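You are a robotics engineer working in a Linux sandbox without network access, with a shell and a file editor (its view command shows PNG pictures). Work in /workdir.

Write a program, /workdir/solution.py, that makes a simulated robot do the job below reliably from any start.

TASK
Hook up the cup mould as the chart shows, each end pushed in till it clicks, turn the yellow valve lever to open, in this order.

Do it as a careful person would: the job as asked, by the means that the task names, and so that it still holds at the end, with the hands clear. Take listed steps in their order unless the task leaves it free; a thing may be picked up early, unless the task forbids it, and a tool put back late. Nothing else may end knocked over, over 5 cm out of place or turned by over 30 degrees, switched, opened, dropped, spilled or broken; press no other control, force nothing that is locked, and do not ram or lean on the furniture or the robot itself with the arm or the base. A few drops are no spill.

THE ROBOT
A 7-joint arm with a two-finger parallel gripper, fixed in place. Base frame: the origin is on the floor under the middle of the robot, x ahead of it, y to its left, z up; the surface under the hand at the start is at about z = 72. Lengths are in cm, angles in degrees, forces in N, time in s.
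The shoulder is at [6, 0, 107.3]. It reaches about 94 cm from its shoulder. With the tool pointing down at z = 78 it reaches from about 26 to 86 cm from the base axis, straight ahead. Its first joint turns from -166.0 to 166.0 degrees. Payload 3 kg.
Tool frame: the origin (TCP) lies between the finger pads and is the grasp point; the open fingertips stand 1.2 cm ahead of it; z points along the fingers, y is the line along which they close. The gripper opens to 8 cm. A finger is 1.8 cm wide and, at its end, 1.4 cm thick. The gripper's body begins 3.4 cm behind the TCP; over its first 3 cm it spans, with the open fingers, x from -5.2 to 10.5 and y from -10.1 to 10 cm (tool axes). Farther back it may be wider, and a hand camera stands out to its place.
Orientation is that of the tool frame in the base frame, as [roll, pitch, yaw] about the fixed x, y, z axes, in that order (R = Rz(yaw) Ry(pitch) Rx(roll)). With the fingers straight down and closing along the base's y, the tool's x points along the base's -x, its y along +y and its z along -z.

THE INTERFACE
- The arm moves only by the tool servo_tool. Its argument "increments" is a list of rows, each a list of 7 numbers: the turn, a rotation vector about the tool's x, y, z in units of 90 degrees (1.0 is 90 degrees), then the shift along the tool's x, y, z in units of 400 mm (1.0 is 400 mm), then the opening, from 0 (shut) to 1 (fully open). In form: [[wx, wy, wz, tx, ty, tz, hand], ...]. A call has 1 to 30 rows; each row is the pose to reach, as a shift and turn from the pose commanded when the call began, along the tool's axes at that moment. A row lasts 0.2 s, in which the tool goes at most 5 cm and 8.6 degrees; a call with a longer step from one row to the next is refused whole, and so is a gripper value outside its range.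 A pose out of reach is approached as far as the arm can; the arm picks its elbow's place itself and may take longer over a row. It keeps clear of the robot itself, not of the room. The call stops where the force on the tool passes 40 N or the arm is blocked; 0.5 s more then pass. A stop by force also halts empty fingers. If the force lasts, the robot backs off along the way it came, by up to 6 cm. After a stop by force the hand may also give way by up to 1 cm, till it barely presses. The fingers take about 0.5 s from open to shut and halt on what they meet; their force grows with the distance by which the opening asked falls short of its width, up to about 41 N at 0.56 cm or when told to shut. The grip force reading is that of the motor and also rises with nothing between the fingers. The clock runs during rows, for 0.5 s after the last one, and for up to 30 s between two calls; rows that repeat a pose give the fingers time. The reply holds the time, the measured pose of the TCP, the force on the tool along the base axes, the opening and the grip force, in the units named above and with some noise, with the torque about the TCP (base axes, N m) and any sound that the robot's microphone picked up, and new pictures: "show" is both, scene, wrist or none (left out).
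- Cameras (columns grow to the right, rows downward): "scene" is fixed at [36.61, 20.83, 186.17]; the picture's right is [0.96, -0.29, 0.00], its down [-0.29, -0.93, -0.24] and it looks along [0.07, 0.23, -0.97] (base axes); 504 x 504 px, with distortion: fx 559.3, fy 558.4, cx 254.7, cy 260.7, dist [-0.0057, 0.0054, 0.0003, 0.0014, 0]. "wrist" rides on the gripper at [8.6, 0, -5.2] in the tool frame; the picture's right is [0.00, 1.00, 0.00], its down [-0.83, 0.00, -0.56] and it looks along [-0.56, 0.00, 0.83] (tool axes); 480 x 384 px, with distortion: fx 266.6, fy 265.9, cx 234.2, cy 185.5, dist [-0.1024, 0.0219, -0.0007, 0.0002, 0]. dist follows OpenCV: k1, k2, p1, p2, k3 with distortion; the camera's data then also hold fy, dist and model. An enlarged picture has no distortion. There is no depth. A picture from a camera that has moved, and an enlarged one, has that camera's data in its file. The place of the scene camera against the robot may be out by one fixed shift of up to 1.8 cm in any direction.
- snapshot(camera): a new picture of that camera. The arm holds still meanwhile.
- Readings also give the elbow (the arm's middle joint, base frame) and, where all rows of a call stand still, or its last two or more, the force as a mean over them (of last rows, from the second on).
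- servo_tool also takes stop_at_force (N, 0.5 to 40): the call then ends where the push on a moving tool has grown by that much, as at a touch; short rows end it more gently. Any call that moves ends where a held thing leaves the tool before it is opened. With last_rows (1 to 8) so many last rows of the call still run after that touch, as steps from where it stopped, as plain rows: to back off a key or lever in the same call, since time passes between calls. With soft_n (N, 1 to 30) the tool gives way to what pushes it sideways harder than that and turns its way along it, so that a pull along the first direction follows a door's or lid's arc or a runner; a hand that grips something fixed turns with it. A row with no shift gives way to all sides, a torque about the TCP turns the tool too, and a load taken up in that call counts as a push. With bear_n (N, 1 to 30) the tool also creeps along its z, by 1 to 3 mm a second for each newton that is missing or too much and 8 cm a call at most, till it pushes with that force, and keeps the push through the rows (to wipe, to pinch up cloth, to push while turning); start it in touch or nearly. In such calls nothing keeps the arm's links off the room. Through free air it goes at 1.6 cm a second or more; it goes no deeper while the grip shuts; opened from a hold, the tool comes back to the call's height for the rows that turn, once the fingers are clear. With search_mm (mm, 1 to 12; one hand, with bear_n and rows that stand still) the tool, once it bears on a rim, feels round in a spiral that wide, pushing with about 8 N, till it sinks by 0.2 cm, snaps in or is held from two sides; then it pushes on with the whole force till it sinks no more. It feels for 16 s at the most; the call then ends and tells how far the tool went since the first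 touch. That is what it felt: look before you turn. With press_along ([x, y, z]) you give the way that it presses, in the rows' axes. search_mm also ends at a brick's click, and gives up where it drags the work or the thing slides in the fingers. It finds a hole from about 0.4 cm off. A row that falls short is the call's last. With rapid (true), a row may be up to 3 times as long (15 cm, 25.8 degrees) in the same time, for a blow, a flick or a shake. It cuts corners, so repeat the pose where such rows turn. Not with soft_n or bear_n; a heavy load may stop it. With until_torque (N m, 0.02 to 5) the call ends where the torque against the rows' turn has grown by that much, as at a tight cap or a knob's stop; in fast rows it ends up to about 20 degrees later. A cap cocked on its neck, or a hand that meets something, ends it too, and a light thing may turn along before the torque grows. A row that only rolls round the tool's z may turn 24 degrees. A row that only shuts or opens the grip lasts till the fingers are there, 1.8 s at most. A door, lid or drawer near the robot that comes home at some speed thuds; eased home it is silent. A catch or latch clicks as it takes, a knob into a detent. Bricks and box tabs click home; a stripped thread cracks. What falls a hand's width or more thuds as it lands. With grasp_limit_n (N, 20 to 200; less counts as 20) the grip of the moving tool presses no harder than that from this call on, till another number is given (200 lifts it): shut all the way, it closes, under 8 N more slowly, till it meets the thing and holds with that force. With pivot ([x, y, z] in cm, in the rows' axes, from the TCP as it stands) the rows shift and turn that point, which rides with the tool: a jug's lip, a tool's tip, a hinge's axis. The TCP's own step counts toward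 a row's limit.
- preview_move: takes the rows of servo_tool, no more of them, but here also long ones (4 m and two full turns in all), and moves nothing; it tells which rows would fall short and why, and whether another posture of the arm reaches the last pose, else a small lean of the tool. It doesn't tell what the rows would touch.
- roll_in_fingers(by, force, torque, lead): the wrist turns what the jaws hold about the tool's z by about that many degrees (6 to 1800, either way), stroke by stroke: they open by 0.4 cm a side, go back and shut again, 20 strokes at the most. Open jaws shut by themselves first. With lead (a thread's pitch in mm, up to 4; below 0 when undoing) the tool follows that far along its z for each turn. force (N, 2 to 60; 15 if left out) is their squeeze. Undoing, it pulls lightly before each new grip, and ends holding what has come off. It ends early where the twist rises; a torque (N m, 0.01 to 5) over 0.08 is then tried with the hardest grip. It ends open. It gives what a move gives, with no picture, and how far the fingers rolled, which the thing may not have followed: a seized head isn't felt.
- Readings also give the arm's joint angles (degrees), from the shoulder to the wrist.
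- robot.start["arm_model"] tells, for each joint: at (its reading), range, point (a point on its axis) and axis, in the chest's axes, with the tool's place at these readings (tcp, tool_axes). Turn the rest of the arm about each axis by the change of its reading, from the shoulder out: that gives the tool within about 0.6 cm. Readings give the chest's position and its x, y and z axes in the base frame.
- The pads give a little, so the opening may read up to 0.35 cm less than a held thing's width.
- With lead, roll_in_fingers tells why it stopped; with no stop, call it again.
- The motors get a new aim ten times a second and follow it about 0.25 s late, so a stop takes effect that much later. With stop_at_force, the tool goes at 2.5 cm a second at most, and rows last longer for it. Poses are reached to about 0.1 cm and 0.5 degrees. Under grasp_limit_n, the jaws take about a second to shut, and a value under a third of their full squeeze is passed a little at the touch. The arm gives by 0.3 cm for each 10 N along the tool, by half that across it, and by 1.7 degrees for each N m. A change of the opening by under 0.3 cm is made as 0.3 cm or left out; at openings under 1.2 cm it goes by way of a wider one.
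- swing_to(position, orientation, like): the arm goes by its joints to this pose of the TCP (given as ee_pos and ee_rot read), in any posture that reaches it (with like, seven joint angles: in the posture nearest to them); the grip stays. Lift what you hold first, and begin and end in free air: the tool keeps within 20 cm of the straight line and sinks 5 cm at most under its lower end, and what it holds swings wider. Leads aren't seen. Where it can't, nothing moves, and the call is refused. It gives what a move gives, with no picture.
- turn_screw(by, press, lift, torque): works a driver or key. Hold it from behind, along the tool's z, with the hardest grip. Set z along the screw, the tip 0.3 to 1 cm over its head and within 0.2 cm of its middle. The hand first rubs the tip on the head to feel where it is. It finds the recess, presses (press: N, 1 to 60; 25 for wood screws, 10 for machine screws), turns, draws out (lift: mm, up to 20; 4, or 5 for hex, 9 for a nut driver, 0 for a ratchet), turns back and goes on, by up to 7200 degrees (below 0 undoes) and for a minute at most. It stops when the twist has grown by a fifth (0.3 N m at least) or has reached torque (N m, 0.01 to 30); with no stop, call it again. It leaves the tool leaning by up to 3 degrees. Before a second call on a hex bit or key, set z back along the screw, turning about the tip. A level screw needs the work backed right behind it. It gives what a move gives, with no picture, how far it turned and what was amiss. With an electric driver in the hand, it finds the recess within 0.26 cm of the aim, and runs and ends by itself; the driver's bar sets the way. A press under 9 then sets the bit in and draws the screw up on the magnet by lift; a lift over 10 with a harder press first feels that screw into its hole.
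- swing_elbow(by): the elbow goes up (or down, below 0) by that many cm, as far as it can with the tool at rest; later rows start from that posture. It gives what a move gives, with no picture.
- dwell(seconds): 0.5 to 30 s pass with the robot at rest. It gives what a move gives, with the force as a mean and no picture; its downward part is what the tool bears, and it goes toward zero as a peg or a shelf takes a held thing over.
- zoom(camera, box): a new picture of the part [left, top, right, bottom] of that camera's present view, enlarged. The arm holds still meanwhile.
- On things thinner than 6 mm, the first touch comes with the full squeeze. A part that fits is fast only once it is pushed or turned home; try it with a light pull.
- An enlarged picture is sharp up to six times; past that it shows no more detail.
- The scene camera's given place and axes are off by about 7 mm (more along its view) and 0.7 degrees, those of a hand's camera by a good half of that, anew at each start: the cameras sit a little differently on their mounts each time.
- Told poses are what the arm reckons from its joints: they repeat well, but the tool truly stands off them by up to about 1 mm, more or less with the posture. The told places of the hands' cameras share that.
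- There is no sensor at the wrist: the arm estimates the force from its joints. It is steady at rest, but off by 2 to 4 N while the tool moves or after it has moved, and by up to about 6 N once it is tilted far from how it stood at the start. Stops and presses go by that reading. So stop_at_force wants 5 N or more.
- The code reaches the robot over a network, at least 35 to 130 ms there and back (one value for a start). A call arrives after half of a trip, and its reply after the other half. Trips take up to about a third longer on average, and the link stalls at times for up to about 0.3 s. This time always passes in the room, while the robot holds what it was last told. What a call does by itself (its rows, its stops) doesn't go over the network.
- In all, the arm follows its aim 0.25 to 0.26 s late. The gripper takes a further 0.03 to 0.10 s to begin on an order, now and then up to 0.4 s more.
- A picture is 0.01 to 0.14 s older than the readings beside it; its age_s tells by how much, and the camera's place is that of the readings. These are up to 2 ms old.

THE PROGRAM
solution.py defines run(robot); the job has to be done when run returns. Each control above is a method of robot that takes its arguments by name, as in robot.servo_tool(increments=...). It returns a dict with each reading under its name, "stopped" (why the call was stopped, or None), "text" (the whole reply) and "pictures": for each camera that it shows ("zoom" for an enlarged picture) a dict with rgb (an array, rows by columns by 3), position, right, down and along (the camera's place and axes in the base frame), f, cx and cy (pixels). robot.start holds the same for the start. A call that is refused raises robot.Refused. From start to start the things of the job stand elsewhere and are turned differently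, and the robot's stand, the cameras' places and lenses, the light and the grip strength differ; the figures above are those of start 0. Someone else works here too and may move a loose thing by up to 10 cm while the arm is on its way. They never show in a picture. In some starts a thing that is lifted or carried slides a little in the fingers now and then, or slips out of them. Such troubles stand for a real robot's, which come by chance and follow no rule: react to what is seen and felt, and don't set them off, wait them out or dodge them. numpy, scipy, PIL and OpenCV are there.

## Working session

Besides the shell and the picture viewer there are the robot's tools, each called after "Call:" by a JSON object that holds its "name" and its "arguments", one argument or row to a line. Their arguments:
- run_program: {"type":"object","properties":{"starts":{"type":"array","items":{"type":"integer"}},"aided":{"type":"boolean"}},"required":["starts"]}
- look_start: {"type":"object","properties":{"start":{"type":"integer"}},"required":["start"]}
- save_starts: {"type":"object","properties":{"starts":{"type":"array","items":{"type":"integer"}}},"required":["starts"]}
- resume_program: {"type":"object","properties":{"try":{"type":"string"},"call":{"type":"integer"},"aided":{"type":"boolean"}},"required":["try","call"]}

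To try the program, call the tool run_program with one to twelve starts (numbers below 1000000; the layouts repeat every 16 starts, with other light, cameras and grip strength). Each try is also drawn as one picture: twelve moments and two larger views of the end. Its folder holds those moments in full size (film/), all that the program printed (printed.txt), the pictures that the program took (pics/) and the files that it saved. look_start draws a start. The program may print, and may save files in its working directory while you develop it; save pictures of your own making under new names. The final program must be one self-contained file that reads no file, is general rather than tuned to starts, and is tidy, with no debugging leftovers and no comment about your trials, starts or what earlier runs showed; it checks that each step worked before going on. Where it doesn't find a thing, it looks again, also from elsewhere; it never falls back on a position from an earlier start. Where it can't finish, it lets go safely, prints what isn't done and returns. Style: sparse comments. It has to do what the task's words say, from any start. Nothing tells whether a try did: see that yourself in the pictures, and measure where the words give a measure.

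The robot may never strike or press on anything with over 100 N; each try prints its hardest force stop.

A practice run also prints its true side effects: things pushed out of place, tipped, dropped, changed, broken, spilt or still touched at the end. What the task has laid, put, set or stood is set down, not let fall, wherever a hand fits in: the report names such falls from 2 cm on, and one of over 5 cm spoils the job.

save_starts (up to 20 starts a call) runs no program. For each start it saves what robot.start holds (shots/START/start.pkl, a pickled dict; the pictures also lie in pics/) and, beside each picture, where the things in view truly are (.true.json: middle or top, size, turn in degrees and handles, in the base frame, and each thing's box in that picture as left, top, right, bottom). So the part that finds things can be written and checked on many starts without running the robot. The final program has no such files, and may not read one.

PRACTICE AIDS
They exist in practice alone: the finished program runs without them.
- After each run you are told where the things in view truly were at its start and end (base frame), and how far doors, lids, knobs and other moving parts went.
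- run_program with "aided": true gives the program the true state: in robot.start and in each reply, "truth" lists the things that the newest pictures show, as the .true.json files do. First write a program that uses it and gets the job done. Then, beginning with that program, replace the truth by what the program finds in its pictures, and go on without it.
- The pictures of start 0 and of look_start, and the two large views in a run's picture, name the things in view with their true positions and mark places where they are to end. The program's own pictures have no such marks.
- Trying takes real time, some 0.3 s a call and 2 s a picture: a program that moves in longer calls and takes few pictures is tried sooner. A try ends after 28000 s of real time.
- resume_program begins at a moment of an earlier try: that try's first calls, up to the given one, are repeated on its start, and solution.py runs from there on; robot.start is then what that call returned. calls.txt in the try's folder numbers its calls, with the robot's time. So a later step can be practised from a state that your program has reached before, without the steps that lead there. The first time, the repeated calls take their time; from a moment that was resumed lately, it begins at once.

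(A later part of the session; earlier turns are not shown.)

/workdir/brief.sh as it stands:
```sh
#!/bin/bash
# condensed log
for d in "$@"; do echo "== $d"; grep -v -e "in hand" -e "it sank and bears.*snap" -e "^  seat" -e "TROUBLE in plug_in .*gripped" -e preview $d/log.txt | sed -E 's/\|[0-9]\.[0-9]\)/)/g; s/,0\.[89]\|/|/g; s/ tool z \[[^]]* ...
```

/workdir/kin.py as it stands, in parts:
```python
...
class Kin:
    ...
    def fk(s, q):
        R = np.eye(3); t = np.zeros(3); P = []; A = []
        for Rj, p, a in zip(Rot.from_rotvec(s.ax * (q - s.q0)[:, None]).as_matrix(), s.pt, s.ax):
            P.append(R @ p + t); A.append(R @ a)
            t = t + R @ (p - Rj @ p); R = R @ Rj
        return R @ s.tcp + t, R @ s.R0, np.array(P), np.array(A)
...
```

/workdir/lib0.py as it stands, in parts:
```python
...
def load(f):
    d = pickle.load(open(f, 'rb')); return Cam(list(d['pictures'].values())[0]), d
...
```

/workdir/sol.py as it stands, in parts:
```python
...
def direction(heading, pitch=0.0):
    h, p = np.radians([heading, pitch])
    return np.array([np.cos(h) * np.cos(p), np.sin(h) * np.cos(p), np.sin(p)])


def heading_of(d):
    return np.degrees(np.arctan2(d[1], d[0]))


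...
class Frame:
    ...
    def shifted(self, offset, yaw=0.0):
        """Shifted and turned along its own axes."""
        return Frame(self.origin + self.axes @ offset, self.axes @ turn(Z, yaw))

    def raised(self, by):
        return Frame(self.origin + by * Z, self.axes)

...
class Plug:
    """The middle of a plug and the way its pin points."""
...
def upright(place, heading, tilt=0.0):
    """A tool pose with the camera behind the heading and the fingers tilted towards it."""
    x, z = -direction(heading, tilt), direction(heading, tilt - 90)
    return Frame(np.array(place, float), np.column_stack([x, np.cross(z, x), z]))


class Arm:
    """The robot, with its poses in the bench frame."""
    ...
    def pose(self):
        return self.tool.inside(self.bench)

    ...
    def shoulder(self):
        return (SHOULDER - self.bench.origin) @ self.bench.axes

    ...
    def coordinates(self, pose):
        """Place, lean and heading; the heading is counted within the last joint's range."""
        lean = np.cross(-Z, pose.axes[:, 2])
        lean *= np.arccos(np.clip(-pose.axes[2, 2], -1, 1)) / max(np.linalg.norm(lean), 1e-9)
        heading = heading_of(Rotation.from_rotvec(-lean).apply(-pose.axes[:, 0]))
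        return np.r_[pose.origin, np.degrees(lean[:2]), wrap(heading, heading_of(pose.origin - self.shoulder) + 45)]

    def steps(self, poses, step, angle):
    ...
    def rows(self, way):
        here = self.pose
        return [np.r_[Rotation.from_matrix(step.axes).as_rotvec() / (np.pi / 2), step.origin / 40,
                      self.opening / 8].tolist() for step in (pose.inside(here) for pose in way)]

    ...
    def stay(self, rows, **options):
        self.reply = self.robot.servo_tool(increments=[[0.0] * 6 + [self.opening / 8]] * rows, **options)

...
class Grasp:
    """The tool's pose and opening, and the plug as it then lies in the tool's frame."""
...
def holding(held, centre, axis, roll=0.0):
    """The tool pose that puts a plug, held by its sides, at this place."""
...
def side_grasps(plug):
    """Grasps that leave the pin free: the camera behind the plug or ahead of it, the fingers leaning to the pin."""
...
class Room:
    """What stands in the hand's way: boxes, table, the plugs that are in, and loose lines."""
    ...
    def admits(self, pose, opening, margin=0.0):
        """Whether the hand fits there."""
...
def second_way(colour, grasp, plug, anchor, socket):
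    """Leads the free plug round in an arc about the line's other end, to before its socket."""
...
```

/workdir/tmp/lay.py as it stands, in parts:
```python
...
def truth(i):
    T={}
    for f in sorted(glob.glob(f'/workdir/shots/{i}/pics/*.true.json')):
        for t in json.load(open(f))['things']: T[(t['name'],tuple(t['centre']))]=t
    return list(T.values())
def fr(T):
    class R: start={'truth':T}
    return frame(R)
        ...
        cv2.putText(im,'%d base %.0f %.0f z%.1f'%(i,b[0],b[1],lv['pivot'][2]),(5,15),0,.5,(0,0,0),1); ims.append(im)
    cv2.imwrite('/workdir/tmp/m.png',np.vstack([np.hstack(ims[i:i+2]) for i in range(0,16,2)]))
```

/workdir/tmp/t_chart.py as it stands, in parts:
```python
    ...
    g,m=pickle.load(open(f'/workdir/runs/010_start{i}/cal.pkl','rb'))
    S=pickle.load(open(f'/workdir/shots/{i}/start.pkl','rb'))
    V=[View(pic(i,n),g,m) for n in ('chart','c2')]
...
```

```bash
cd /workdir && W=190 ./brief.sh runs/021_start8 | grep -v -e "TROUBLE in plug_in" -e swing_elbow | sed -n 3,30p
```

```text
#16 t24 survey black (7,-23|-147) (30,-10|21); red (-13,-4|161) (17,-18|-33); blue (-8,-14|-174) (25,-9|12); green (56,-19|-10) (27,-15|172); orange (38,-19|-177) (73,-15|6)
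 #22 took red [-12.75 -3.73 0.85] h161 p-0 s0.94 ERR mm [ 0 -2 1] deg 0 held [-0.98 0. 0.21] w 1.57 q [61, 47, 12, 107, 1, 18, -48]
 shifted red for black to [-22.67 -7.67 5.54]
#33 t52 survey black (-4,-18|-161) (21,-10|16); red (-24,-8|170) (9,-15|-18); blue (-8,-14|-173) (25,-8|13); green (56,-19|-9) (27,-15|175); orange (73,-15|6) (38,-19|-177)
 #39 took black [ -4.4 -17.54 0.83] h-164 p-9 s0.72 ERR mm [ 0 0 -1] deg 4 held [-0.98 0. 0.21] w 1.57 q [75, 32, -1, 136, 16, 12, -92]
 #44 push black 19.5 True off [-0.02 0. -0.08]
#51 t89 hanging black (20,-30,-1.7|-88) [ 19.85 -29.75 -1.66] h-88 p-31 s4.30ERR mm [ 0 -1 2] deg 2
 #57 took black [ 19.86 -29.75 -1.67] h-88 p-31 s0.96 ERR mm [-1 -1 1] deg 1 held [0.93 0. 0.37] w 1.6 q [15, 39, 32, 163, 36, -32, -42]
 #62 push black 28.5 True off [-0.07 0.06 0.12]
#71 t135 survey red (9,-15|-18) (-24,-8|171); blue (-8,-14|-173) (25,-8|12); green (55,-19|-10) (27,-15|174); orange (73,-15|7) (38,-19|-177)
 #77 took red [-24.07 -7.62 0.85] h171 p-0 s0.88 ERR mm [ 0 -1 1] deg 0 held [-0.98 0. 0.21] w 1.57 q [48, 60, 36, 97, -44, 30, -21]
 #82 push red 5.0 True off [ 0.04 -0.08 -0.07]
#90 t174 hanging red (5,-33,-7.9|-89) [ 5.17 -33.39 -7.93] h-89 p-58 s3.74ERR mm [ 0 -1 2] deg 1
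 #124 took red [ 5.2 -33.38 -7.87] h-87 p-58 s0.84 ERR mm [0 0 1] deg 3 held [-0.98 0. 0.21] w 1.66 q [-44, -62, 152, 132, -21, 47, -53]
 #127 servo_tool {} stopped in row 5: the force on the tool passed its limit at 43 N (the readings are from after the stop); the c [] F [2.7, 20.9, -4.4] w 1.66 q [-62, -7, 113, 162, -10, 20
 #128 servo_tool {} stopped in row 6: the force on the tool passed its limit at 43 N (the readings are from after the stop); the c [] F [4.2, 19.0, -5.7] w 1.66 q [-57, -10, 111, 160, -2, 20
 #130 servo_tool {'stop_at_force': 10} stopped in row 7: F; [] F [0.2, 0.9, -0.3] w 1.66 q [-53, -45, 145, 147, -36, 30, -4]
#137 t230 hanging 
#143 t239 survey red (6,-26|109); blue (-8,-14|-171) (24,-9|13); green (55,-19|-9) (27,-15|174); orange (73,-15|6) (38,-19|-177)
 TROUBLE in take the red plug is no longer where it was
#150 t253 hanging red (9,-28,-6.7|2) [ 8.63 -28.16 -6.67] h2 p-60 s1.86ERR mm [ 14 -16 -10] deg 80
 TROUBLE in shift there is no way to move the red line
#157 t266 hanging 
#163 t276 survey blue (-8,-14|-173) (24,-9|12); green (55,-19|-10) (27,-15|172); orange (38,-19|-177) (73,-15|7)
#167 t285 hanging 
#173 t294 survey red (6,-26|109); blue (-8,-14|-171) (25,-9|13); green (56,-19|-9) (27,-15|174); orange (73,-15|6) (38,-19|-177)
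 TROUBLE in take the red plug is no longer where it was
#180 t309 hanging red (8,-28,-6.6|12) [ 8.4 -28.08 -6.6 ] h12 p-64 s1.77ERR mm [ 12 -15 -9] deg 75
```

```bash
cd /workdir && cat > solution.py <<'EOF'
import sys; sys.path.insert(0,'/workdir')
import pickle, numpy as np, sol
from sol import *
np.set_printoptions(precision=1, suppress=True, linewidth=200)
def run(robot):
    bench = pickle.load(open('/workdir/runs/021_start8/016_survey.pkl','rb'))[1]
    arm = Arm(robot, bench)
    D = []
    def rec(tag): D.append((tag, arm.tool, np.array(arm.reply['joint angles']), arm.reply['clock']))
    def path(tag, *poses, n=3):
        way = arm.steps(poses, 4.5, 8)
        for i in range(0, len(way), n):
            part = way[i:i+n]
            arm.reply = robot.servo_tool(increments=arm.rows(part)); rec((tag, [Frame(bench.origin + bench.axes @ p.origin, bench.axes @ p.axes) for p in part]))
        print(tag, arm.reply['joint angles'], 'short' in arm.reply['text'])
    def swing(tag, pose, like):
        t = arm.reply['clock']
        try: arm.reply = robot.swing_to(position=(bench.origin + bench.axes @ pose.origin).tolist(), orientation=Rotation.from_matrix(bench.axes @ pose.axes).as_euler('xyz', degrees=True).tolist(), like=like)
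        except robot.Refused as e: print('refused', e)
        rec((tag, None)); print(tag, arm.reply['joint angles'], arm.reply['clock'] - t, arm.pose.origin)
    rec(('start', None))
    path('a', upright((26, -17, 31), 90, 35))
    path('b', upright((12, -12, 14), 50, 0))
    for i in range(2): arm.stay(20); rec(('stay', [arm.tool]*20)); print('stay', arm.reply['joint angles'])
    path('c', upright((40, -12, 14), 130, 0))
    path('d', upright((57, -18, 26), 90, -10))
    path('e', upright((-5, -18, 26), 90, -10))
    path('f', upright((-12, -10, 8), 175, 12))
    path('g', upright((-12, -10, 36), 175, 12), upright((19, -13, 30), 90, 12))
    path('h', upright((19, -10, 12), 90, 12))
    path('i', upright((16, -30, 14), 45, 0), upright((16, -30, 6), 45, 0))
    path('j', upright((22, -30, 6), 135, 0))
    path('k', upright((22, -20, 20), 135, 0))
    swing('s1', upright((26, -16, 28), 90, 0), [45, 0, 0, 130, 0, 50, 0])
    swing('s2', upright((26, -16, 28), 90, 0), [-130, 0, 160, 130, 0, 50, 0])
    swing('s3', upright((26, -16, 28), 90, 0), [45, 0, 0, 130, 0, 50, 0])
    swing('s4', upright((26, -16, 28), 270, 0), [45, 0, 0, 130, 0, 50, -180])
    swing('s5', upright((-5, -25, 22), 90, 0), [100, 30, -30, 130, 30, 50, 0])
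    print(robot.preview_move(increments=[[0,0,0,0,0,0.1,1]]).keys())
    pickle.dump(D, open('D.pkl', 'wb'))
EOF
```

```text
(no output)
```

Call:
{"name": "run_program", "arguments": {
  "starts": [8],
  "aided": true
}}

```text
start 8: the program ran to its end; ended at 85 s after 52 calls; force stops 0; side effects: none; picture: runs/022_start8/film.png
truly, at the start (base frame, cm): red hose middle [30.6, 47.3, 72.9]; red coupling middle [24.2, 62.8, 72.8], turned 89.0 degrees; red coupling middle [35.2, 31.1, 72.9], turned -76.0 degrees; blue hose middle [33.6, 42.1, 72.5]; blue coupling middle [20.5, 51.8, 72.8], turned -79.0 degrees; blue coupling middle [47.1, 33.0, 72.8], turned -135.0 degrees; black hose middle [37.3, 32.6, 73.4]; black coupling middle [24.4, 35.6, 72.9], turned -102.0 degrees; black coupling middle [49.6, 27.8, 72.9], turned -113.0 degrees; green lead middle [52.9, 14.9, 72.5]; green plug middle [44.1, 26.1, 72.8], turned -26.0 degrees; green plug middle [61.4, 3.5, 72.8], turned -54.0 degrees; orange lead middle [62.8, 4.8, 72.4]; orange plug middle [49.4, 15.7, 72.8], turned 41.0 degrees; orange plug middle [76.2, -6.1, 72.8], turned 75.0 degrees; yellow valve lever middle [37.3, 54.7, 82.1], turned to 0.0 degrees (shut 0.0, open 90.0)
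truly, at the end (base frame, cm): red hose middle [30.6, 47.3, 72.9]; red coupling middle [24.2, 62.8, 72.8], turned 89.0 degrees; red coupling middle [35.2, 31.1, 72.9], turned -76.0 degrees; blue hose middle [33.6, 42.1, 72.5]; blue coupling middle [20.5, 51.8, 72.8], turned -79.0 degrees; blue coupling middle [47.1, 33.0, 72.8], turned -135.0 degrees; black hose middle [37.3, 32.6, 73.4]; black coupling middle [24.4, 35.6, 72.9], turned -102.0 degrees; black coupling middle [49.6, 27.8, 72.9], turned -113.0 degrees; green lead middle [52.9, 14.9, 72.5]; green plug middle [44.1, 26.1, 72.8], turned -26.0 degrees; green plug middle [61.4, 3.5, 72.8], turned -54.0 degrees; orange lead middle [62.8, 4.8, 72.4]; orange plug middle [49.4, 15.7, 72.8], turned 41.0 degrees; orange plug middle [76.2, -6.1, 72.8], turned 75.0 degrees; yellow valve lever middle [37.3, 54.7, 82.1], turned to 0.0 degrees (shut 0.0, open 90.0)
truly, parts that move: yellow valve lever turns from 0 (shut) to 90 (open) degrees: 0 at the start, 0 to 0 on the way, 0 at the end
a [62.6, -27.0, -36.1, 162.8, -34.0, 7.0, 12.3] False
b [82.5, 14.1, -28.0, 138.8, 13.6, 29.4, 38.0] False
stay [82.5, 14.1, -28.0, 138.8, 13.6, 29.3, 38.0]
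stay [82.5, 14.1, -28.0, 138.8, 13.6, 29.3, 38.0]
c [44.9, 18.7, -22.6, 130.9, 13.4, 32.5, -72.7] False
d [39.0, 17.1, -36.4, 112.6, 4.1, 61.1, -44.3] False
e [76.4, 1.4, -3.8, 129.5, 5.3, 58.1, 24.3] False
f [64.6, 32.1, 10.8, 121.2, 12.8, 21.2, -68.5] False
g [42.9, -13.1, 1.8, 145.0, 0.8, 36.2, -1.2] False
h [45.7, 15.9, -0.6, 143.5, 1.9, 8.6, -1.5] False
i [48.5, 9.8, 1.3, 169.8, -0.4, 0.6, 50.0] False
j [21.2, 10.8, 7.5, 167.5, -37.5, 2.1, -23.6] False
k [10.0, -9.6, 31.7, 153.8, 8.9, 34.7, -56.2] False
s1 [37.0, -10.7, -1.2, 142.0, -0.2, 48.7, -9.1] 2.0 [ 26.  -16.1  28. ]
s2 [-111.5, 12.5, 147.6, 141.8, -8.8, 49.2, -2.4] 5.400000000000006 [ 26. -16.  28.]
s3 [37.8, -10.6, -2.0, 141.9, -0.5, 48.8, -9.0] 5.0 [ 26.1 -16.   28. ]
s4 [43.3, -10.7, -7.4, 142.0, -1.9, 48.5, -187.8] 5.0 [ 26. -16.  28.]
s5 [77.5, -7.7, 1.2, 149.4, 0.1, 38.4, 33.4] 5.8999999999999915 [ -5. -25.  22.]
dict_keys(['stopped', 'text', 'every row is in reach', 'truth', 'pictures'])
```

```bash
cd /workdir && cat > tmp/t_ik.py <<'EOF'
import sys, pickle; sys.path.insert(0,'/workdir')
import numpy as np, sol; from sol import *
from kin import Kin
np.set_printoptions(precision=1, suppress=True, linewidth=200)
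D = pickle.load(open('runs/022_start8/D.pkl','rb')); K = Kin(pickle.load(open('shots/8/start.pkl','rb')))
def step(q, pose, w=np.ones(7)):
    for i in range(6):
        x, M, P, A = K.fk(q)
        e = np.r_[(pose.origin - x) / 100, Rotation.from_matrix(pose.axes @ M.T).as_rotvec()]
        J = np.vstack([np.cross(A, x - P).T / 100, A.T]) * w
        q = q + w * (J.T @ np.linalg.solve(J @ J.T + 1e-6 * np.eye(6), e))
    return q, J
for (t0, p0, q0, _), (t1, p1, q1, _) in zip(D[:-1], D[1:]):
    if t1[1] is None or t1[0] == 'stay': continue
    q = np.radians(q0)
    for pose in t1[1][:-1] + [p1]: q, J = step(q, pose)
    n = np.linalg.svd(J)[2][-1]; n *= np.sign(n[2])
    d = q1 - np.degrees(q)
    print(t1[0], len(t1[1]), q1, 'null %.1f' % (d @ n), 'rest %.1f' % np.linalg.norm(d - n * (d @ n)), 'n', np.round(n, 2).tolist())
EOF
python tmp/t_ik.py
```

```text
a 3 [ 71.  -34.5  -5.9 149.6  -8.3  55.2  56.3] null 1.7 rest 0.1 n [-0.62, 0.04, 0.57, 0.01, 0.42, -0.05, -0.33]
a 3 [ 66.7 -36.8 -16.4 158.6 -19.8  37.8  38.1] null -0.9 rest 0.1 n [-0.52, 0.08, 0.54, 0.03, 0.53, -0.11, -0.38]
a 3 [ 61.7 -31.  -29.7 163.1 -32.4  14.9  20.2] null -0.9 rest 0.2 n [-0.38, 0.09, 0.47, 0.06, 0.64, -0.12, -0.45]
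a 1 [ 62.6 -27.  -36.1 162.8 -34.    7.   12.3] null 0.7 rest 0.1 n [-0.31, 0.08, 0.42, 0.07, 0.68, -0.1, -0.5]
b 3 [ 68.1 -16.1 -31.8 158.6 -23.4  11.9  24.6] null 0.9 rest 0.2 n [-0.48, 0.07, 0.57, 0.04, 0.53, -0.07, -0.38]
b 3 [ 77.   -4.  -31.6 152.4  -5.9  17.   29.5] null 0.9 rest 0.2 n [-0.68, 0.03, 0.71, 0.0, 0.17, -0.01, -0.12]
b 3 [ 79.2   9.3 -26.7 142.5   8.1  26.   36.7] null 1.9 rest 0.2 n [-0.68, -0.06, 0.65, 0.01, -0.27, -0.02, 0.19]
b 1 [ 82.5  14.1 -28.  138.8  13.6  29.4  38. ] null -4.7 rest 0.1 n [-0.66, -0.08, 0.62, 0.01, -0.33, -0.03, 0.24]
c 3 [ 70.8  13.1 -26.3 139.7  12.6  29.    4.7] null 1.1 rest 0.1 n [-0.66, -0.08, 0.63, 0.01, -0.33, -0.04, 0.24]
c 3 [ 59.2  14.4 -24.5 137.6  11.5  29.9 -27.8] null 1.3 rest 0.2 n [-0.65, -0.08, 0.62, 0.01, -0.34, -0.04, 0.24]
c 3 [ 46.7  17.  -21.4 133.2  12.1  31.4 -61.3] null 1.2 rest 0.2 n [-0.64, -0.08, 0.61, 0.02, -0.37, -0.04, 0.26]
c 1 [ 44.9  18.7 -22.6 130.9  13.4  32.5 -72.7] null -3.2 rest 0.1 n [-0.63, -0.08, 0.61, 0.02, -0.38, -0.04, 0.27]
d 3 [ 43.3  15.8 -29.7 125.4   8.1  44.8 -59.4] null 1.5 rest 0.1 n [-0.65, -0.11, 0.66, 0.01, -0.3, -0.03, 0.21]
d 3 [ 40.6  16.  -35.1 116.5   4.4  57.  -47.2] null 1.2 rest 0.1 n [-0.64, -0.13, 0.68, 0.0, -0.27, -0.02, 0.19]
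d 1 [ 39.   17.1 -36.4 112.6   4.1  61.1 -44.3] null 0.5 rest 0.1 n [-0.63, -0.14, 0.69, 0.0, -0.28, -0.02, 0.19]
e 3 [ 48.5   2.5 -32.3 128.8  -4.3  57.7 -26.4] null 2.4 rest 0.1 n [-0.7, -0.02, 0.71, -0.0, -0.04, 0.0, 0.03]
e 3 [ 54.4  -5.9 -23.5 137.4  -5.5  57.9 -10.6] null 2.0 rest 0.1 n [-0.71, 0.03, 0.7, 0.0, 0.09, -0.01, -0.07]
e 3 [ 66.1  -8.4 -19.  140.3  -2.5  57.7   4. ] null -6.0 rest 0.2 n [-0.7, 0.03, 0.7, 0.0, 0.12, -0.0, -0.09]
e 3 [ 72.6  -4.1  -9.4 136.    3.1  57.7  16.4] null 1.8 rest 0.1 n [-0.71, 0.01, 0.7, -0.0, 0.06, 0.0, -0.05]
e 2 [ 76.4   1.4  -3.8 129.5   5.3  58.1  24.3] null 1.1 rest 0.1 n [-0.71, -0.0, 0.71, 0.0, -0.02, -0.0, 0.02]
f 3 [ 75.4   7.2  -2.2 129.6   8.   48.6   2.9] null 0.9 rest 0.1 n [-0.7, -0.01, 0.7, 0.0, -0.12, -0.01, 0.08]
f 3 [ 76.6  14.   -2.9 128.3  12.3  40.  -20.3] null -4.6 rest 0.1 n [-0.67, -0.0, 0.67, 0.01, -0.25, -0.03, 0.17]
f 3 [ 72.4  21.3   2.3 125.9  14.4  31.7 -41.6] null 1.3 rest 0.1 n [-0.62, 0.0, 0.61, 0.02, -0.4, -0.05, 0.28]
f 3 [ 67.2  28.8   8.1 123.   13.5  23.3 -61.5] null 1.2 rest 0.1 n [-0.53, 0.03, 0.5, 0.03, -0.56, -0.06, 0.39]
f 1 [ 64.6  32.1  10.8 121.2  12.8  21.2 -68.5] null 0.6 rest 0.1 n [-0.49, 0.04, 0.45, 0.03, -0.61, -0.06, 0.43]
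g 3 [ 65.9  17.    9.1 122.4  12.5  34.8 -65.5] null -1.9 rest 0.1 n [-0.65, 0.03, 0.65, 0.01, -0.33, -0.04, 0.22]
g 3 [ 64.    6.7  10.2 117.   11.8  50.5 -63. ] null 1.8 rest 0.1 n [-0.69, 0.01, 0.71, 0.0, -0.11, -0.02, 0.07]
g 3 [ 61.8  -0.2   8.7 120.7  10.   52.8 -51.9] null 0.9 rest 0.1 n [-0.71, -0.0, 0.71, -0.0, 0.0, 0.0, -0.0]
g 3 [ 58.   -5.6   6.5 129.3   7.7  49.  -37.7] null 0.7 rest 0.1 n [-0.71, -0.01, 0.7, -0.0, 0.09, 0.01, -0.07]
g 3 [ 53.1  -9.7   4.7 136.3   4.8  44.9 -23. ] null 0.6 rest 0.1 n [-0.7, -0.01, 0.69, -0.0, 0.17, 0.01, -0.12]
g 3 [ 47.3 -12.3   3.1 142.3   2.3  39.4  -9.3] null 0.5 rest 0.1 n [-0.68, -0.01, 0.68, -0.0, 0.23, 0.01, -0.17]
g 2 [ 42.9 -13.1   1.8 145.    0.8  36.2  -1.2] null 0.3 rest 0.2 n [-0.67, -0.0, 0.67, -0.0, 0.26, 0.0, -0.19]
h 3 [ 42.2   3.2   2.6 145.9  -0.3  19.3  -0.3] null 0.8 rest 0.2 n [-0.71, 0.0, 0.69, -0.0, -0.1, 0.0, 0.08]
h 2 [ 45.7  15.9  -0.6 143.5   1.9   8.6  -1.5] null -6.1 rest 0.1 n [-0.52, 0.01, 0.42, -0.0, -0.59, 0.0, 0.44]
i 3 [ 52.2   6.3  -5.5 155.1   1.4  10.8  17.4] null 1.2 rest 0.2 n [-0.68, -0.01, 0.62, 0.0, -0.31, -0.0, 0.23]
i 3 [ 53.3  -4.4  -5.5 165.3  -0.8  16.3  37.4] null 2.3 rest 0.2 n [-0.66, 0.01, 0.71, 0.0, 0.19, -0.0, -0.13]
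i 3 [ 51.6  -1.6  -1.6 171.5  -1.7  10.2  51.5] null 1.7 rest 0.4 n [-0.68, 0.0, 0.72, 0.0, 0.11, -0.0, -0.07]
i 1 [ 48.5   9.8   1.3 169.8  -0.4   0.6  50. ] null 2.7 rest 0.2 n [-0.28, -0.0, 0.05, 0.0, -0.78, -0.0, 0.56]
j 3 [ 42.8   9.7   1.4 169.7 -10.8   0.8  32.1] null -0.3 rest 0.2 n [-0.29, 0.01, 0.07, -0.03, -0.77, 0.02, 0.55]
j 3 [ 35.9   9.9   2.7 169.4 -20.6   0.7  14.2] null -0.1 rest 0.3 n [-0.32, 0.02, 0.12, -0.05, -0.76, 0.03, 0.55]
j 3 [ 29.   10.3   4.7 168.3 -29.7   1.8  -4.4] null -0.2 rest 0.3 n [-0.43, 0.03, 0.25, -0.06, -0.69, 0.06, 0.51]
j 3 [ 21.2  10.8   7.5 167.5 -37.5   2.1 -23.6] null 0.0 rest 0.3 n [-0.48, 0.04, 0.31, -0.07, -0.65, 0.07, 0.48]
k 3 [  9.6  -7.3  32.4 159.1   8.8  27.4 -55.7] null -38.6 rest 6.8 n [-0.56, -0.17, 0.64, -0.03, 0.41, 0.07, -0.29]
k 1 [ 10.   -9.6  31.7 153.8   8.9  34.7 -56.2] null -0.4 rest 0.1 n [-0.66, -0.07, 0.69, -0.01, 0.23, 0.02, -0.17]
```

```bash
cd /workdir && sed -n 1,25p tmp/lay.py | cut -c1-200; grep -n "^def " lib0.py
```

```text
import sys,json,glob; sys.path.insert(0,'/workdir')
from lib0 import *
COL=dict(red=(40,40,220),blue=(220,80,30),black=(30,30,30),green=(50,160,40),orange=(20,130,250))
def truth(i):
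    T={}
    for f in sorted(glob.glob(f'/workdir/shots/{i}/pics/*.true.json')):
        for t in json.load(open(f))['things']: T[(t['name'],tuple(t['centre']))]=t
    return list(T.values())
def fr(T):
    class R: start={'truth':T}
    return frame(R)
if __name__=='__main__':
    ims=[]; S=6
    for i in range(16):
        T=truth(i); O,F=fr(T)
        im=np.full((34*S,124*S,3),235,np.uint8)
        px=lambda q:(int((q[0]+36)*S),int((4-q[1])*S))
        for a,b in ((-4.3,8.3),(12.6,40.4),(44.6,57.4)): cv2.rectangle(im,px((a,-3.4)),px((b,4)),(150,150,150),-1)
        for u in (-1,5,15,19.5,24,28.5,33.5,38,48,54): cv2.circle(im,px((u,-2.5)),3,(0,140,255),-1)
        cv2.line(im,px((-33,-26.5)),px((85,-26.5)),(0,0,0),1); cv2.line(im,px((-33,-14.5)),px((85,-14.5)),(200,200,200),1)
        for c,k in COL.items():
            try: E=truth_ends(T,c)
            except Exception: continue
            L=[t for t in T if t['name'].startswith(c) and 'corners' in t][0]
            P=[(F.T@(e-O),F.T@d) for e,d in E]
7:def pose_of(r):
41:def frame(robot):
51:def tool_R(heading, tilt):
81:def tri(rays):
87:def load(f):
89:def truth_ends(T, colour):
98:def brief(tag, r):
100:def show_truth(T, O, F, colour):
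109:def unit(v): return np.asarray(v, float) / np.linalg.norm(v)
110:def grasp_R(d, tau, flip):
114:def Rz(a): return Rot.from_euler('z', a, degrees=True).as_matrix()
```

```bash
cd /workdir && cat > tmp/t_margin.py <<'EOF'
import sys, pickle, time; sys.path.insert(0,'/workdir'); sys.path.insert(0,'/workdir/tmp')
import numpy as np, sol; from sol import *
from kin import Kin
import lay
np.set_printoptions(precision=0, suppress=True, linewidth=200)
class R: pass
def setup(i):
    r = R(); r.start = pickle.load(open(f'shots/{i}/start.pkl','rb'))
    O, F = lay.fr(lay.truth(i)); return Arm(r, Frame(np.array(O), F)), Kin(r.start)
def step(K, q, pose, n=2):
    for i in range(n):
        x, M, P, A = K.fk(q)
        e = np.r_[(pose.origin - x) / 100, Rotation.from_matrix(pose.axes @ M.T).as_rotvec()]
        J = np.vstack([np.cross(A, x - P).T / 100, A.T])
        q = q + J.T @ np.linalg.solve(J @ J.T + 1e-4 * np.eye(6), e)
    return q
def margin(K, q): return np.degrees(np.minimum(q - K.lim[:, 0], K.lim[:, 1] - q))
def follow(arm, K, q, start, poses):
    arm.reply = dict(ee_pos=arm.bench.origin + arm.bench.axes @ start.origin, ee_rot=Rotation.from_matrix(arm.bench.axes @ start.axes).as_euler('xyz', degrees=True))
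    out = []
    for p in arm.steps(poses, 9, 16):
        q = step(K, q, Frame(arm.bench.origin + arm.bench.axes @ p.origin, arm.bench.axes @ p.axes)); out.append(q)
    return np.array(out)
HANG = dict(black=(-29.8, -1.8, -32), red=(-33.3, -8, -58), blue=(-33.1, -6.9, -54))
if __name__ == '__main__':
  for i in map(int, sys.argv[1:]):
    arm, K = setup(i); print('layout', i, arm.shoulder)
    for colour, ks in dict(black=(3, 5), red=(1, 4), blue=(0, 2)).items():
        for a, b in (ks, ks[::-1]):
            y, z, pitch = HANG[colour]; plug = Plug(np.array([SOCKETS[a, 0], y, z]), direction(-90, pitch))
            room = Room([a], [], [], []); res = []
            ways = [(ahead, lean, roll) for ahead in (1, -1) for lean in (12, 22, 30) for roll in (0, 25, -25, 45, -45, 65, -65)]
            for w, g in zip(ways, side_grasps(plug)):
                if w[1] == 12 or not room.admits(g.pose, g.opening): continue
                seated = holding(g.held, SOCKETS[b] + SEATED, Y)
                swing = arm.coordinates(seated)[5] - arm.coordinates(g.pose)[5]
                if abs(swing - 180 * np.sign(b - a)) > 150: continue
                top = upright((plug.centre[0], -20, 20), heading_of(plug.centre - arm.shoulder))
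                t = Frame(arm.bench.origin + arm.bench.axes @ top.origin, arm.bench.axes @ top.axes)
                bearing = np.arctan2(t.origin[1], t.origin[0] - 6)
                q = step(K, np.r_[bearing, np.radians([5, 0, 135, 0, 40, 0])], t, 10)
                hover = g.pose.shifted(-7 * Z)
                Q = follow(arm, K, q, top, [hover.raised(12), hover, g.pose, g.pose.shifted(-2 * Z)] + second_way(colour, g, plug, SOCKETS[a], SOCKETS[b]) + [seated])
                m = margin(K, Q).min(0); res.append((m.min(), w, m.argmin() + 1))
            res.sort(reverse=True)
            print('  ', colour, a, ' '.join('%s:%.0f(j%d)' % (str(w).replace(' ', ''), m, j) for m, w, j in res[:4]), '| 0:', ['%.0f' % m for m, w, j in res if w[1:] == (22, 0)])
EOF
time python tmp/t_margin.py 8 3 12 2 11 1
```

```text
layout 8 [ 19. -61.  35.]
   black 3 (1,30,0):1(j4) (1,22,0):-6(j4) | 0: ['-6']
   black 5 (-1,30,0):-22(j7) (-1,22,0):-164(j1) | 0: ['-164']
   red 1 (1,22,-45):-2(j4) (1,22,45):-38(j7) (1,30,25):-39(j7) (1,22,25):-44(j7) | 0: ['-293']
   red 4 (-1,22,45):0(j4) (-1,30,25):-2(j4) (-1,22,25):-5(j4) (-1,30,0):-43(j6) | 0: ['-59']
   blue 0 (1,30,0):-29(j7) (1,30,25):-32(j7) (1,22,25):-38(j7) (1,22,0):-41(j7) | 0: ['-41']
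   blue 2 (-1,22,25):-3(j4) (-1,30,25):-21(j6) (-1,30,0):-63(j3) (-1,30,-25):-108(j1) | 0: ['-219']
layout 3 [ 29. -61.  35.]
   black 3 (1,30,0):3(j4) (1,22,0):-47(j3) | 0: ['-47']
   black 5 (-1,30,0):1(j5) (-1,22,0):-30(j6) | 0: ['-30']
   red 1 (1,22,-45):3(j4) (1,22,45):-27(j7) (1,30,25):-35(j7) (1,22,25):-41(j7) | 0: ['-56']
   red 4 (-1,22,45):7(j4) (-1,22,25):-2(j4) (-1,30,25):-28(j6) (-1,22,0):-48(j6) | 0: ['-48']
   blue 0 (1,30,25):-17(j7) (1,30,-25):-23(j6) (1,22,25):-26(j7) (1,22,-25):-37(j6) | 0: ['-55']
   blue 2 (-1,22,25):7(j4) (-1,22,0):3(j4) (-1,30,25):-5(j6) (-1,30,0):-28(j6) | 0: ['3']
layout 12 [ 19. -61.  35.]
   black 3 (1,30,0):1(j4) (1,22,0):-6(j4) | 0: ['-6']
   black 5 (-1,30,0):-22(j7) (-1,22,0):-159(j1) | 0: ['-159']
   red 1 (1,22,-45):-2(j4) (1,22,45):-38(j7) (1,30,25):-39(j7) (1,22,25):-44(j7) | 0: ['-144']
   red 4 (-1,22,45):1(j4) (-1,30,25):-2(j4) (-1,22,25):-5(j4) (-1,30,0):-43(j6) | 0: ['-59']
   blue 0 (1,30,0):-30(j7) (1,30,25):-32(j7) (1,22,25):-38(j7) (1,22,0):-42(j7) | 0: ['-42']
   blue 2 (-1,22,25):-3(j4) (-1,30,25):-21(j6) (-1,30,0):-64(j3) (-1,30,-25):-108(j1) | 0: ['-220']
layout 2 [ 29. -66.  35.]
   black 3 (1,30,0):12(j4) (1,22,0):-28(j5) | 0: ['-28']
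   black 5 (-1,30,0):9(j7) (-1,22,0):3(j4) | 0: ['3']
   red 1 (1,22,45):-20(j7) (1,30,25):-29(j7) (1,22,25):-36(j7) (1,30,0):-59(j7) | 0: ['-63']
   red 4 (-1,22,45):14(j4) (-1,30,25):6(j4) (-1,22,25):5(j4) (-1,30,0):-2(j5) | 0: ['-8']
   blue 0 (1,30,25):-8(j7) (1,30,-25):-19(j6) (1,22,25):-19(j7) (1,22,-25):-32(j6) | 0: ['-59']
   blue 2 (-1,30,25):13(j4) (-1,22,25):12(j4) (-1,30,0):-51(j7) (-1,22,0):-58(j7) | 0: ['-58']
layout 11 [ 29. -71.  35.]
   black 3 (1,30,0):21(j4) (1,22,0):14(j4) | 0: ['14']
   black 5 (-1,30,0):19(j4) (-1,22,0):12(j4) | 0: ['12']
   red 1 (1,22,45):-13(j7) (1,30,25):-20(j7) (1,30,-25):-23(j6) (1,22,25):-30(j7) | 0: ['-75']
   red 4 (-1,22,45):21(j4) (-1,30,25):14(j4) (-1,22,25):12(j4) (-1,30,0):-47(j7) | 0: ['-60']
   blue 0 (1,30,25):2(j7) (1,22,25):-11(j7) (1,30,-25):-14(j6) (1,22,-25):-25(j6) | 0: ['-65']
   blue 2 (-1,30,25):20(j4) (-1,22,25):19(j4) (-1,30,0):-64(j7) (-1,22,0):-68(j7) | 0: ['-68']
layout 1 [ 19. -79.  35.]
   black 3 (1,30,0):34(j4) (1,22,0):27(j4) | 0: ['27']
   black 5 (-1,30,0):23(j7) (-1,22,0):18(j7) | 0: ['18']
   red 1 (1,30,0):-7(j6) (1,22,45):-10(j7) (1,22,0):-15(j6) (1,22,-25):-17(j6) | 0: ['-15']
   red 4 (-1,22,45):28(j4) (-1,30,25):26(j4) (-1,30,0):-14(j6) (-1,22,0):-28(j6) | 0: ['-28']
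   blue 0 (1,30,25):8(j7) (1,30,0):5(j6) (1,22,0):-6(j6) (1,22,25):-11(j7) | 0: ['-6']
   blue 2 (-1,30,25):26(j4) (-1,22,25):25(j4) (-1,22,-25):-44(j7) (-1,30,-25):-51(j7) | 0: ['-72']
real	0m4.818s
user	0m4.945s
sys	0m0.048s
```

```bash
cd /workdir && cat > tmp/t_margin2.py <<'EOF'
import sys; sys.path.insert(0,'/workdir/tmp')
from t_margin import *
import t_margin
def step(K, q, pose, n=2):
    for i in range(n):
        x, M, P, A = K.fk(q)
        e = np.r_[(pose.origin - x) / 100, Rotation.from_matrix(pose.axes @ M.T).as_rotvec()]
        J = np.vstack([np.cross(A, x - P).T / 100, A.T])
        q = q + J.T @ np.linalg.solve(J @ J.T + 1e-4 * np.eye(6), e)
    return q
t_margin.step = step
def cands(plug):
    for ahead, lean, roll in itertools.product((1, -1), (22, 30, 36), (0, 15, -15, 30, -30, 45, -45, 60, -60, 80, -80)):
        sin, cos = np.sin(np.radians(lean)), np.cos(np.radians(lean))
        axis = np.array([ahead * cos, 0, sin]); held = Plug(0.5 * Z + 0.4 * axis, axis)
        yield (ahead, lean, roll), Grasp(holding(held, plug.centre, plug.axis, roll), 4.4, held, 0)
for i in map(int, sys.argv[1:]):
    arm, K = setup(i); print('layout', i, arm.shoulder)
    for colour, ks in dict(black=(3, 5), red=(1, 4), blue=(0, 2)).items():
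        for a, b in (ks, ks[::-1]):
            y, z, pitch = HANG[colour]; plug = Plug(np.array([SOCKETS[a, 0], y, z]), direction(-90, pitch))
            room = Room([a], [], [], []); res = []
            for w, g in cands(plug):
                seated = holding(g.held, SOCKETS[b] + SEATED, Y)
                if not room.admits(g.pose, g.opening) or not room.admits(seated, 2.6): continue
                swing = arm.coordinates(seated)[5] - arm.coordinates(g.pose)[5]
                if abs(swing - 180 * np.sign(b - a)) > 150: continue
                hover = g.pose.shifted(-6 * Z)
                top = upright((plug.centre[0], -18, 20), heading_of(plug.centre - arm.shoulder))
                t = Frame(arm.bench.origin + arm.bench.axes @ top.origin, arm.bench.axes @ top.axes)
                bearing = np.arctan2(t.origin[1], t.origin[0] - 6); best = []
                for sw in (0, 30, -30):
                    q = step(K, np.r_[bearing - np.radians(sw), np.radians([15, sw, 135, 0, 30, 0])], t, 10)
                    Q = follow(arm, K, q, top, [Frame(np.array([hover.origin[0], -22, 14]), hover.axes), hover, g.pose, g.pose.shifted(-2 * Z)] + second_way(colour, g, plug, SOCKETS[a], SOCKETS[b]) + [seated])
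                    m = margin(K, Q).min(0); best.append((m.min(), w + (sw,), m.argmin() + 1))
                res.append(max(best))
            res.sort(reverse=True)
            print('  ', colour, a, ' '.join('%s:%.0f(j%d)' % (str(w).replace(' ', ''), m, j) for m, w, j in res[:5]))
EOF
time python tmp/t_margin2.py 8 3 6 11 1; python - <<'EOF'
import sys; sys.path.insert(0,'/workdir/tmp')
from t_margin import *
for i in range(16): a,_=setup(i); print(i, a.shoulder[:2], round(heading_of(a.bench.axes[:,0])), end='; ')
EOF
```

```text
layout 8 [ 19. -61.  35.]
   black 3 (1,22,-15,-30):14(j4) (1,22,15,30):13(j7) (1,36,0,30):8(j5) (1,30,0,0):2(j5) (1,22,0,-30):0(j4)
   black 5 (-1,22,15,30):14(j4) (-1,36,0,0):0(j5) (-1,30,0,0):-2(j7) (-1,22,0,30):-17(j7) (-1,22,-15,-30):-86(j7)
   red 1 (1,22,-45,-30):10(j4) (1,36,-15,-30):-1(j5) (1,30,-30,-30):-16(j6) (1,22,0,30):-32(j7) (1,36,15,30):-32(j7)
   red 4 (-1,22,45,30):7(j4) (-1,22,30,30):5(j4) (-1,22,15,30):-9(j5) (-1,30,15,30):-17(j6) (-1,30,30,30):-20(j6)
   blue 0 (1,36,30,-30):-2(j7) (1,22,-30,-30):-3(j5) (1,36,-30,-30):-9(j5) (1,30,-30,-30):-12(j6) (1,30,30,-30):-18(j7)
   blue 2 (-1,22,30,30):7(j4) (-1,22,15,30):6(j4) (-1,30,30,30):-10(j6) (-1,30,15,30):-19(j6) (-1,30,0,0):-19(j6)
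layout 3 [ 29. -61.  35.]
   black 3 (1,22,-15,-30):15(j4) (1,36,0,30):12(j4) (1,30,0,0):7(j4) (1,22,15,30):3(j7) (1,22,0,-30):3(j4)
   black 5 (-1,22,15,30):13(j4) (-1,30,0,0):5(j4) (-1,22,0,0):0(j4) (-1,36,0,0):-14(j5) (-1,22,-15,0):-89(j7)
   red 1 (1,22,-45,-30):8(j5) (1,36,30,-30):-2(j7) (1,22,45,-30):-12(j7) (1,30,30,-30):-15(j7) (1,36,-15,30):-18(j6)
   red 4 (-1,22,45,30):10(j4) (-1,22,30,30):8(j4) (-1,22,15,30):5(j4) (-1,30,30,30):-5(j6) (-1,30,15,30):-11(j6)
   blue 0 (1,36,15,-30):25(j7) (1,36,30,-30):21(j7) (1,30,30,-30):12(j7) (1,36,0,-30):11(j6) (1,30,15,-30):7(j7)
   blue 2 (-1,22,30,30):15(j4) (-1,30,30,30):14(j6) (-1,22,15,30):13(j4) (-1,22,0,30):10(j4) (-1,30,15,30):7(j6)
layout 6 [ 24. -66.  35.]
   black 3 (1,22,-15,-30):20(j4) (1,36,0,30):19(j4) (1,22,15,-30):16(j6) (1,30,0,30):15(j4) (1,22,0,-30):9(j6)
   black 5 (-1,22,15,30):21(j4) (-1,30,0,0):13(j4) (-1,22,0,0):9(j4) (-1,36,0,-30):4(j7) (-1,22,-15,30):-32(j7)
   red 1 (1,22,-45,-30):19(j4) (1,36,-30,-30):5(j5) (1,36,15,-30):4(j7) (1,36,30,-30):4(j7) (1,36,0,-30):-6(j6)
   red 4 (-1,22,45,30):16(j4) (-1,22,30,30):14(j4) (-1,30,30,30):7(j6) (-1,22,15,30):7(j5) (-1,30,15,30):2(j6)
   blue 0 (1,36,15,-30):25(j4) (1,36,30,-30):20(j5) (1,30,15,-30):19(j7) (1,30,30,-30):16(j7) (1,36,0,-30):7(j6)
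   blue 2 (-1,22,30,30):19(j4) (-1,30,30,30):19(j6) (-1,30,15,30):17(j4) (-1,22,15,30):17(j4) (-1,36,0,0):-10(j6)
layout 11 [ 29. -71.  35.]
   black 3 (1,36,0,30):28(j4) (1,22,-15,-30):26(j4) (1,22,15,0):26(j4) (1,30,0,30):24(j4) (1,22,0,-30):19(j6)
   black 5 (-1,22,15,30):27(j4) (-1,30,0,0):22(j6) (-1,36,0,-30):20(j5) (-1,22,-15,30):19(j4) (-1,22,0,0):17(j6)
   red 1 (1,36,30,-30):26(j5) (1,36,15,-30):22(j6) (1,30,30,-30):21(j6) (1,22,-45,-30):21(j5) (1,30,15,-30):19(j6)
   red 4 (-1,22,45,30):27(j4) (-1,30,30,0):25(j4) (-1,22,30,30):24(j4) (-1,30,15,30):22(j4) (-1,22,15,30):18(j4)
   blue 0 (1,36,15,-30):30(j6) (1,36,30,-30):28(j6) (1,30,15,-30):28(j1) (1,30,30,-30):27(j6) (1,22,30,-30):20(j1)
   blue 2 (-1,22,30,30):31(j4) (-1,30,30,-30):30(j4) (-1,30,15,30):28(j6) (-1,22,15,30):27(j4) (-1,30,0,30):19(j4)
layout 1 [ 19. -79.  35.]
   black 3 (1,22,-15,-30):38(j7) (1,22,15,30):37(j2) (1,30,0,30):37(j4) (1,36,0,30):34(j6) (1,22,0,-30):29(j6)
   black 5 (-1,22,15,30):40(j4) (-1,22,0,30):39(j4) (-1,22,-15,30):33(j7) (-1,30,0,0):32(j6) (-1,36,0,-30):24(j7)
   red 1 (1,22,-45,-30):37(j4) (1,30,30,-30):31(j6) (1,22,30,-30):28(j2) (1,36,30,-30):24(j6) (1,22,45,-30):23(j7)
   red 4 (-1,22,45,30):38(j4) (-1,30,30,0):34(j6) (-1,22,30,0):33(j5) (-1,36,15,30):24(j6) (-1,30,15,30):20(j5)
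   blue 0 (1,30,30,-30):35(j6) (1,22,30,-30):33(j2) (1,36,15,0):30(j6) (1,36,30,0):26(j7) (1,30,15,-30):24(j6)
   blue 2 (-1,22,30,30):37(j4) (-1,30,30,-30):36(j6) (-1,30,15,30):34(j6) (-1,22,15,30):27(j5) (-1,36,30,-30):27(j6)
0 [ 29. -71.] -45; 1 [ 19. -79.] -90; 2 [ 29. -66.] -45; 3 [ 29. -61.] -45; 4 [ 24. -71.] -45; 5 [ 14. -66.] -45; 6 [ 24. -66.] -45; 7 [ 29. -71.] -45; 8 [ 19. -61.] -45; 9 [ 24. -76.] -45; 10 [ 29. -76.] -45; 11 [ 29. -71.] -45; 12 [ 19. -61.] -45; 13 [ 24. -76.] -45; 14 [ 19. -79.] -90; 15 [ 34. -71.] -45; 
real	0m23.428s
user	0m23.519s
sys	0m0.072s
```

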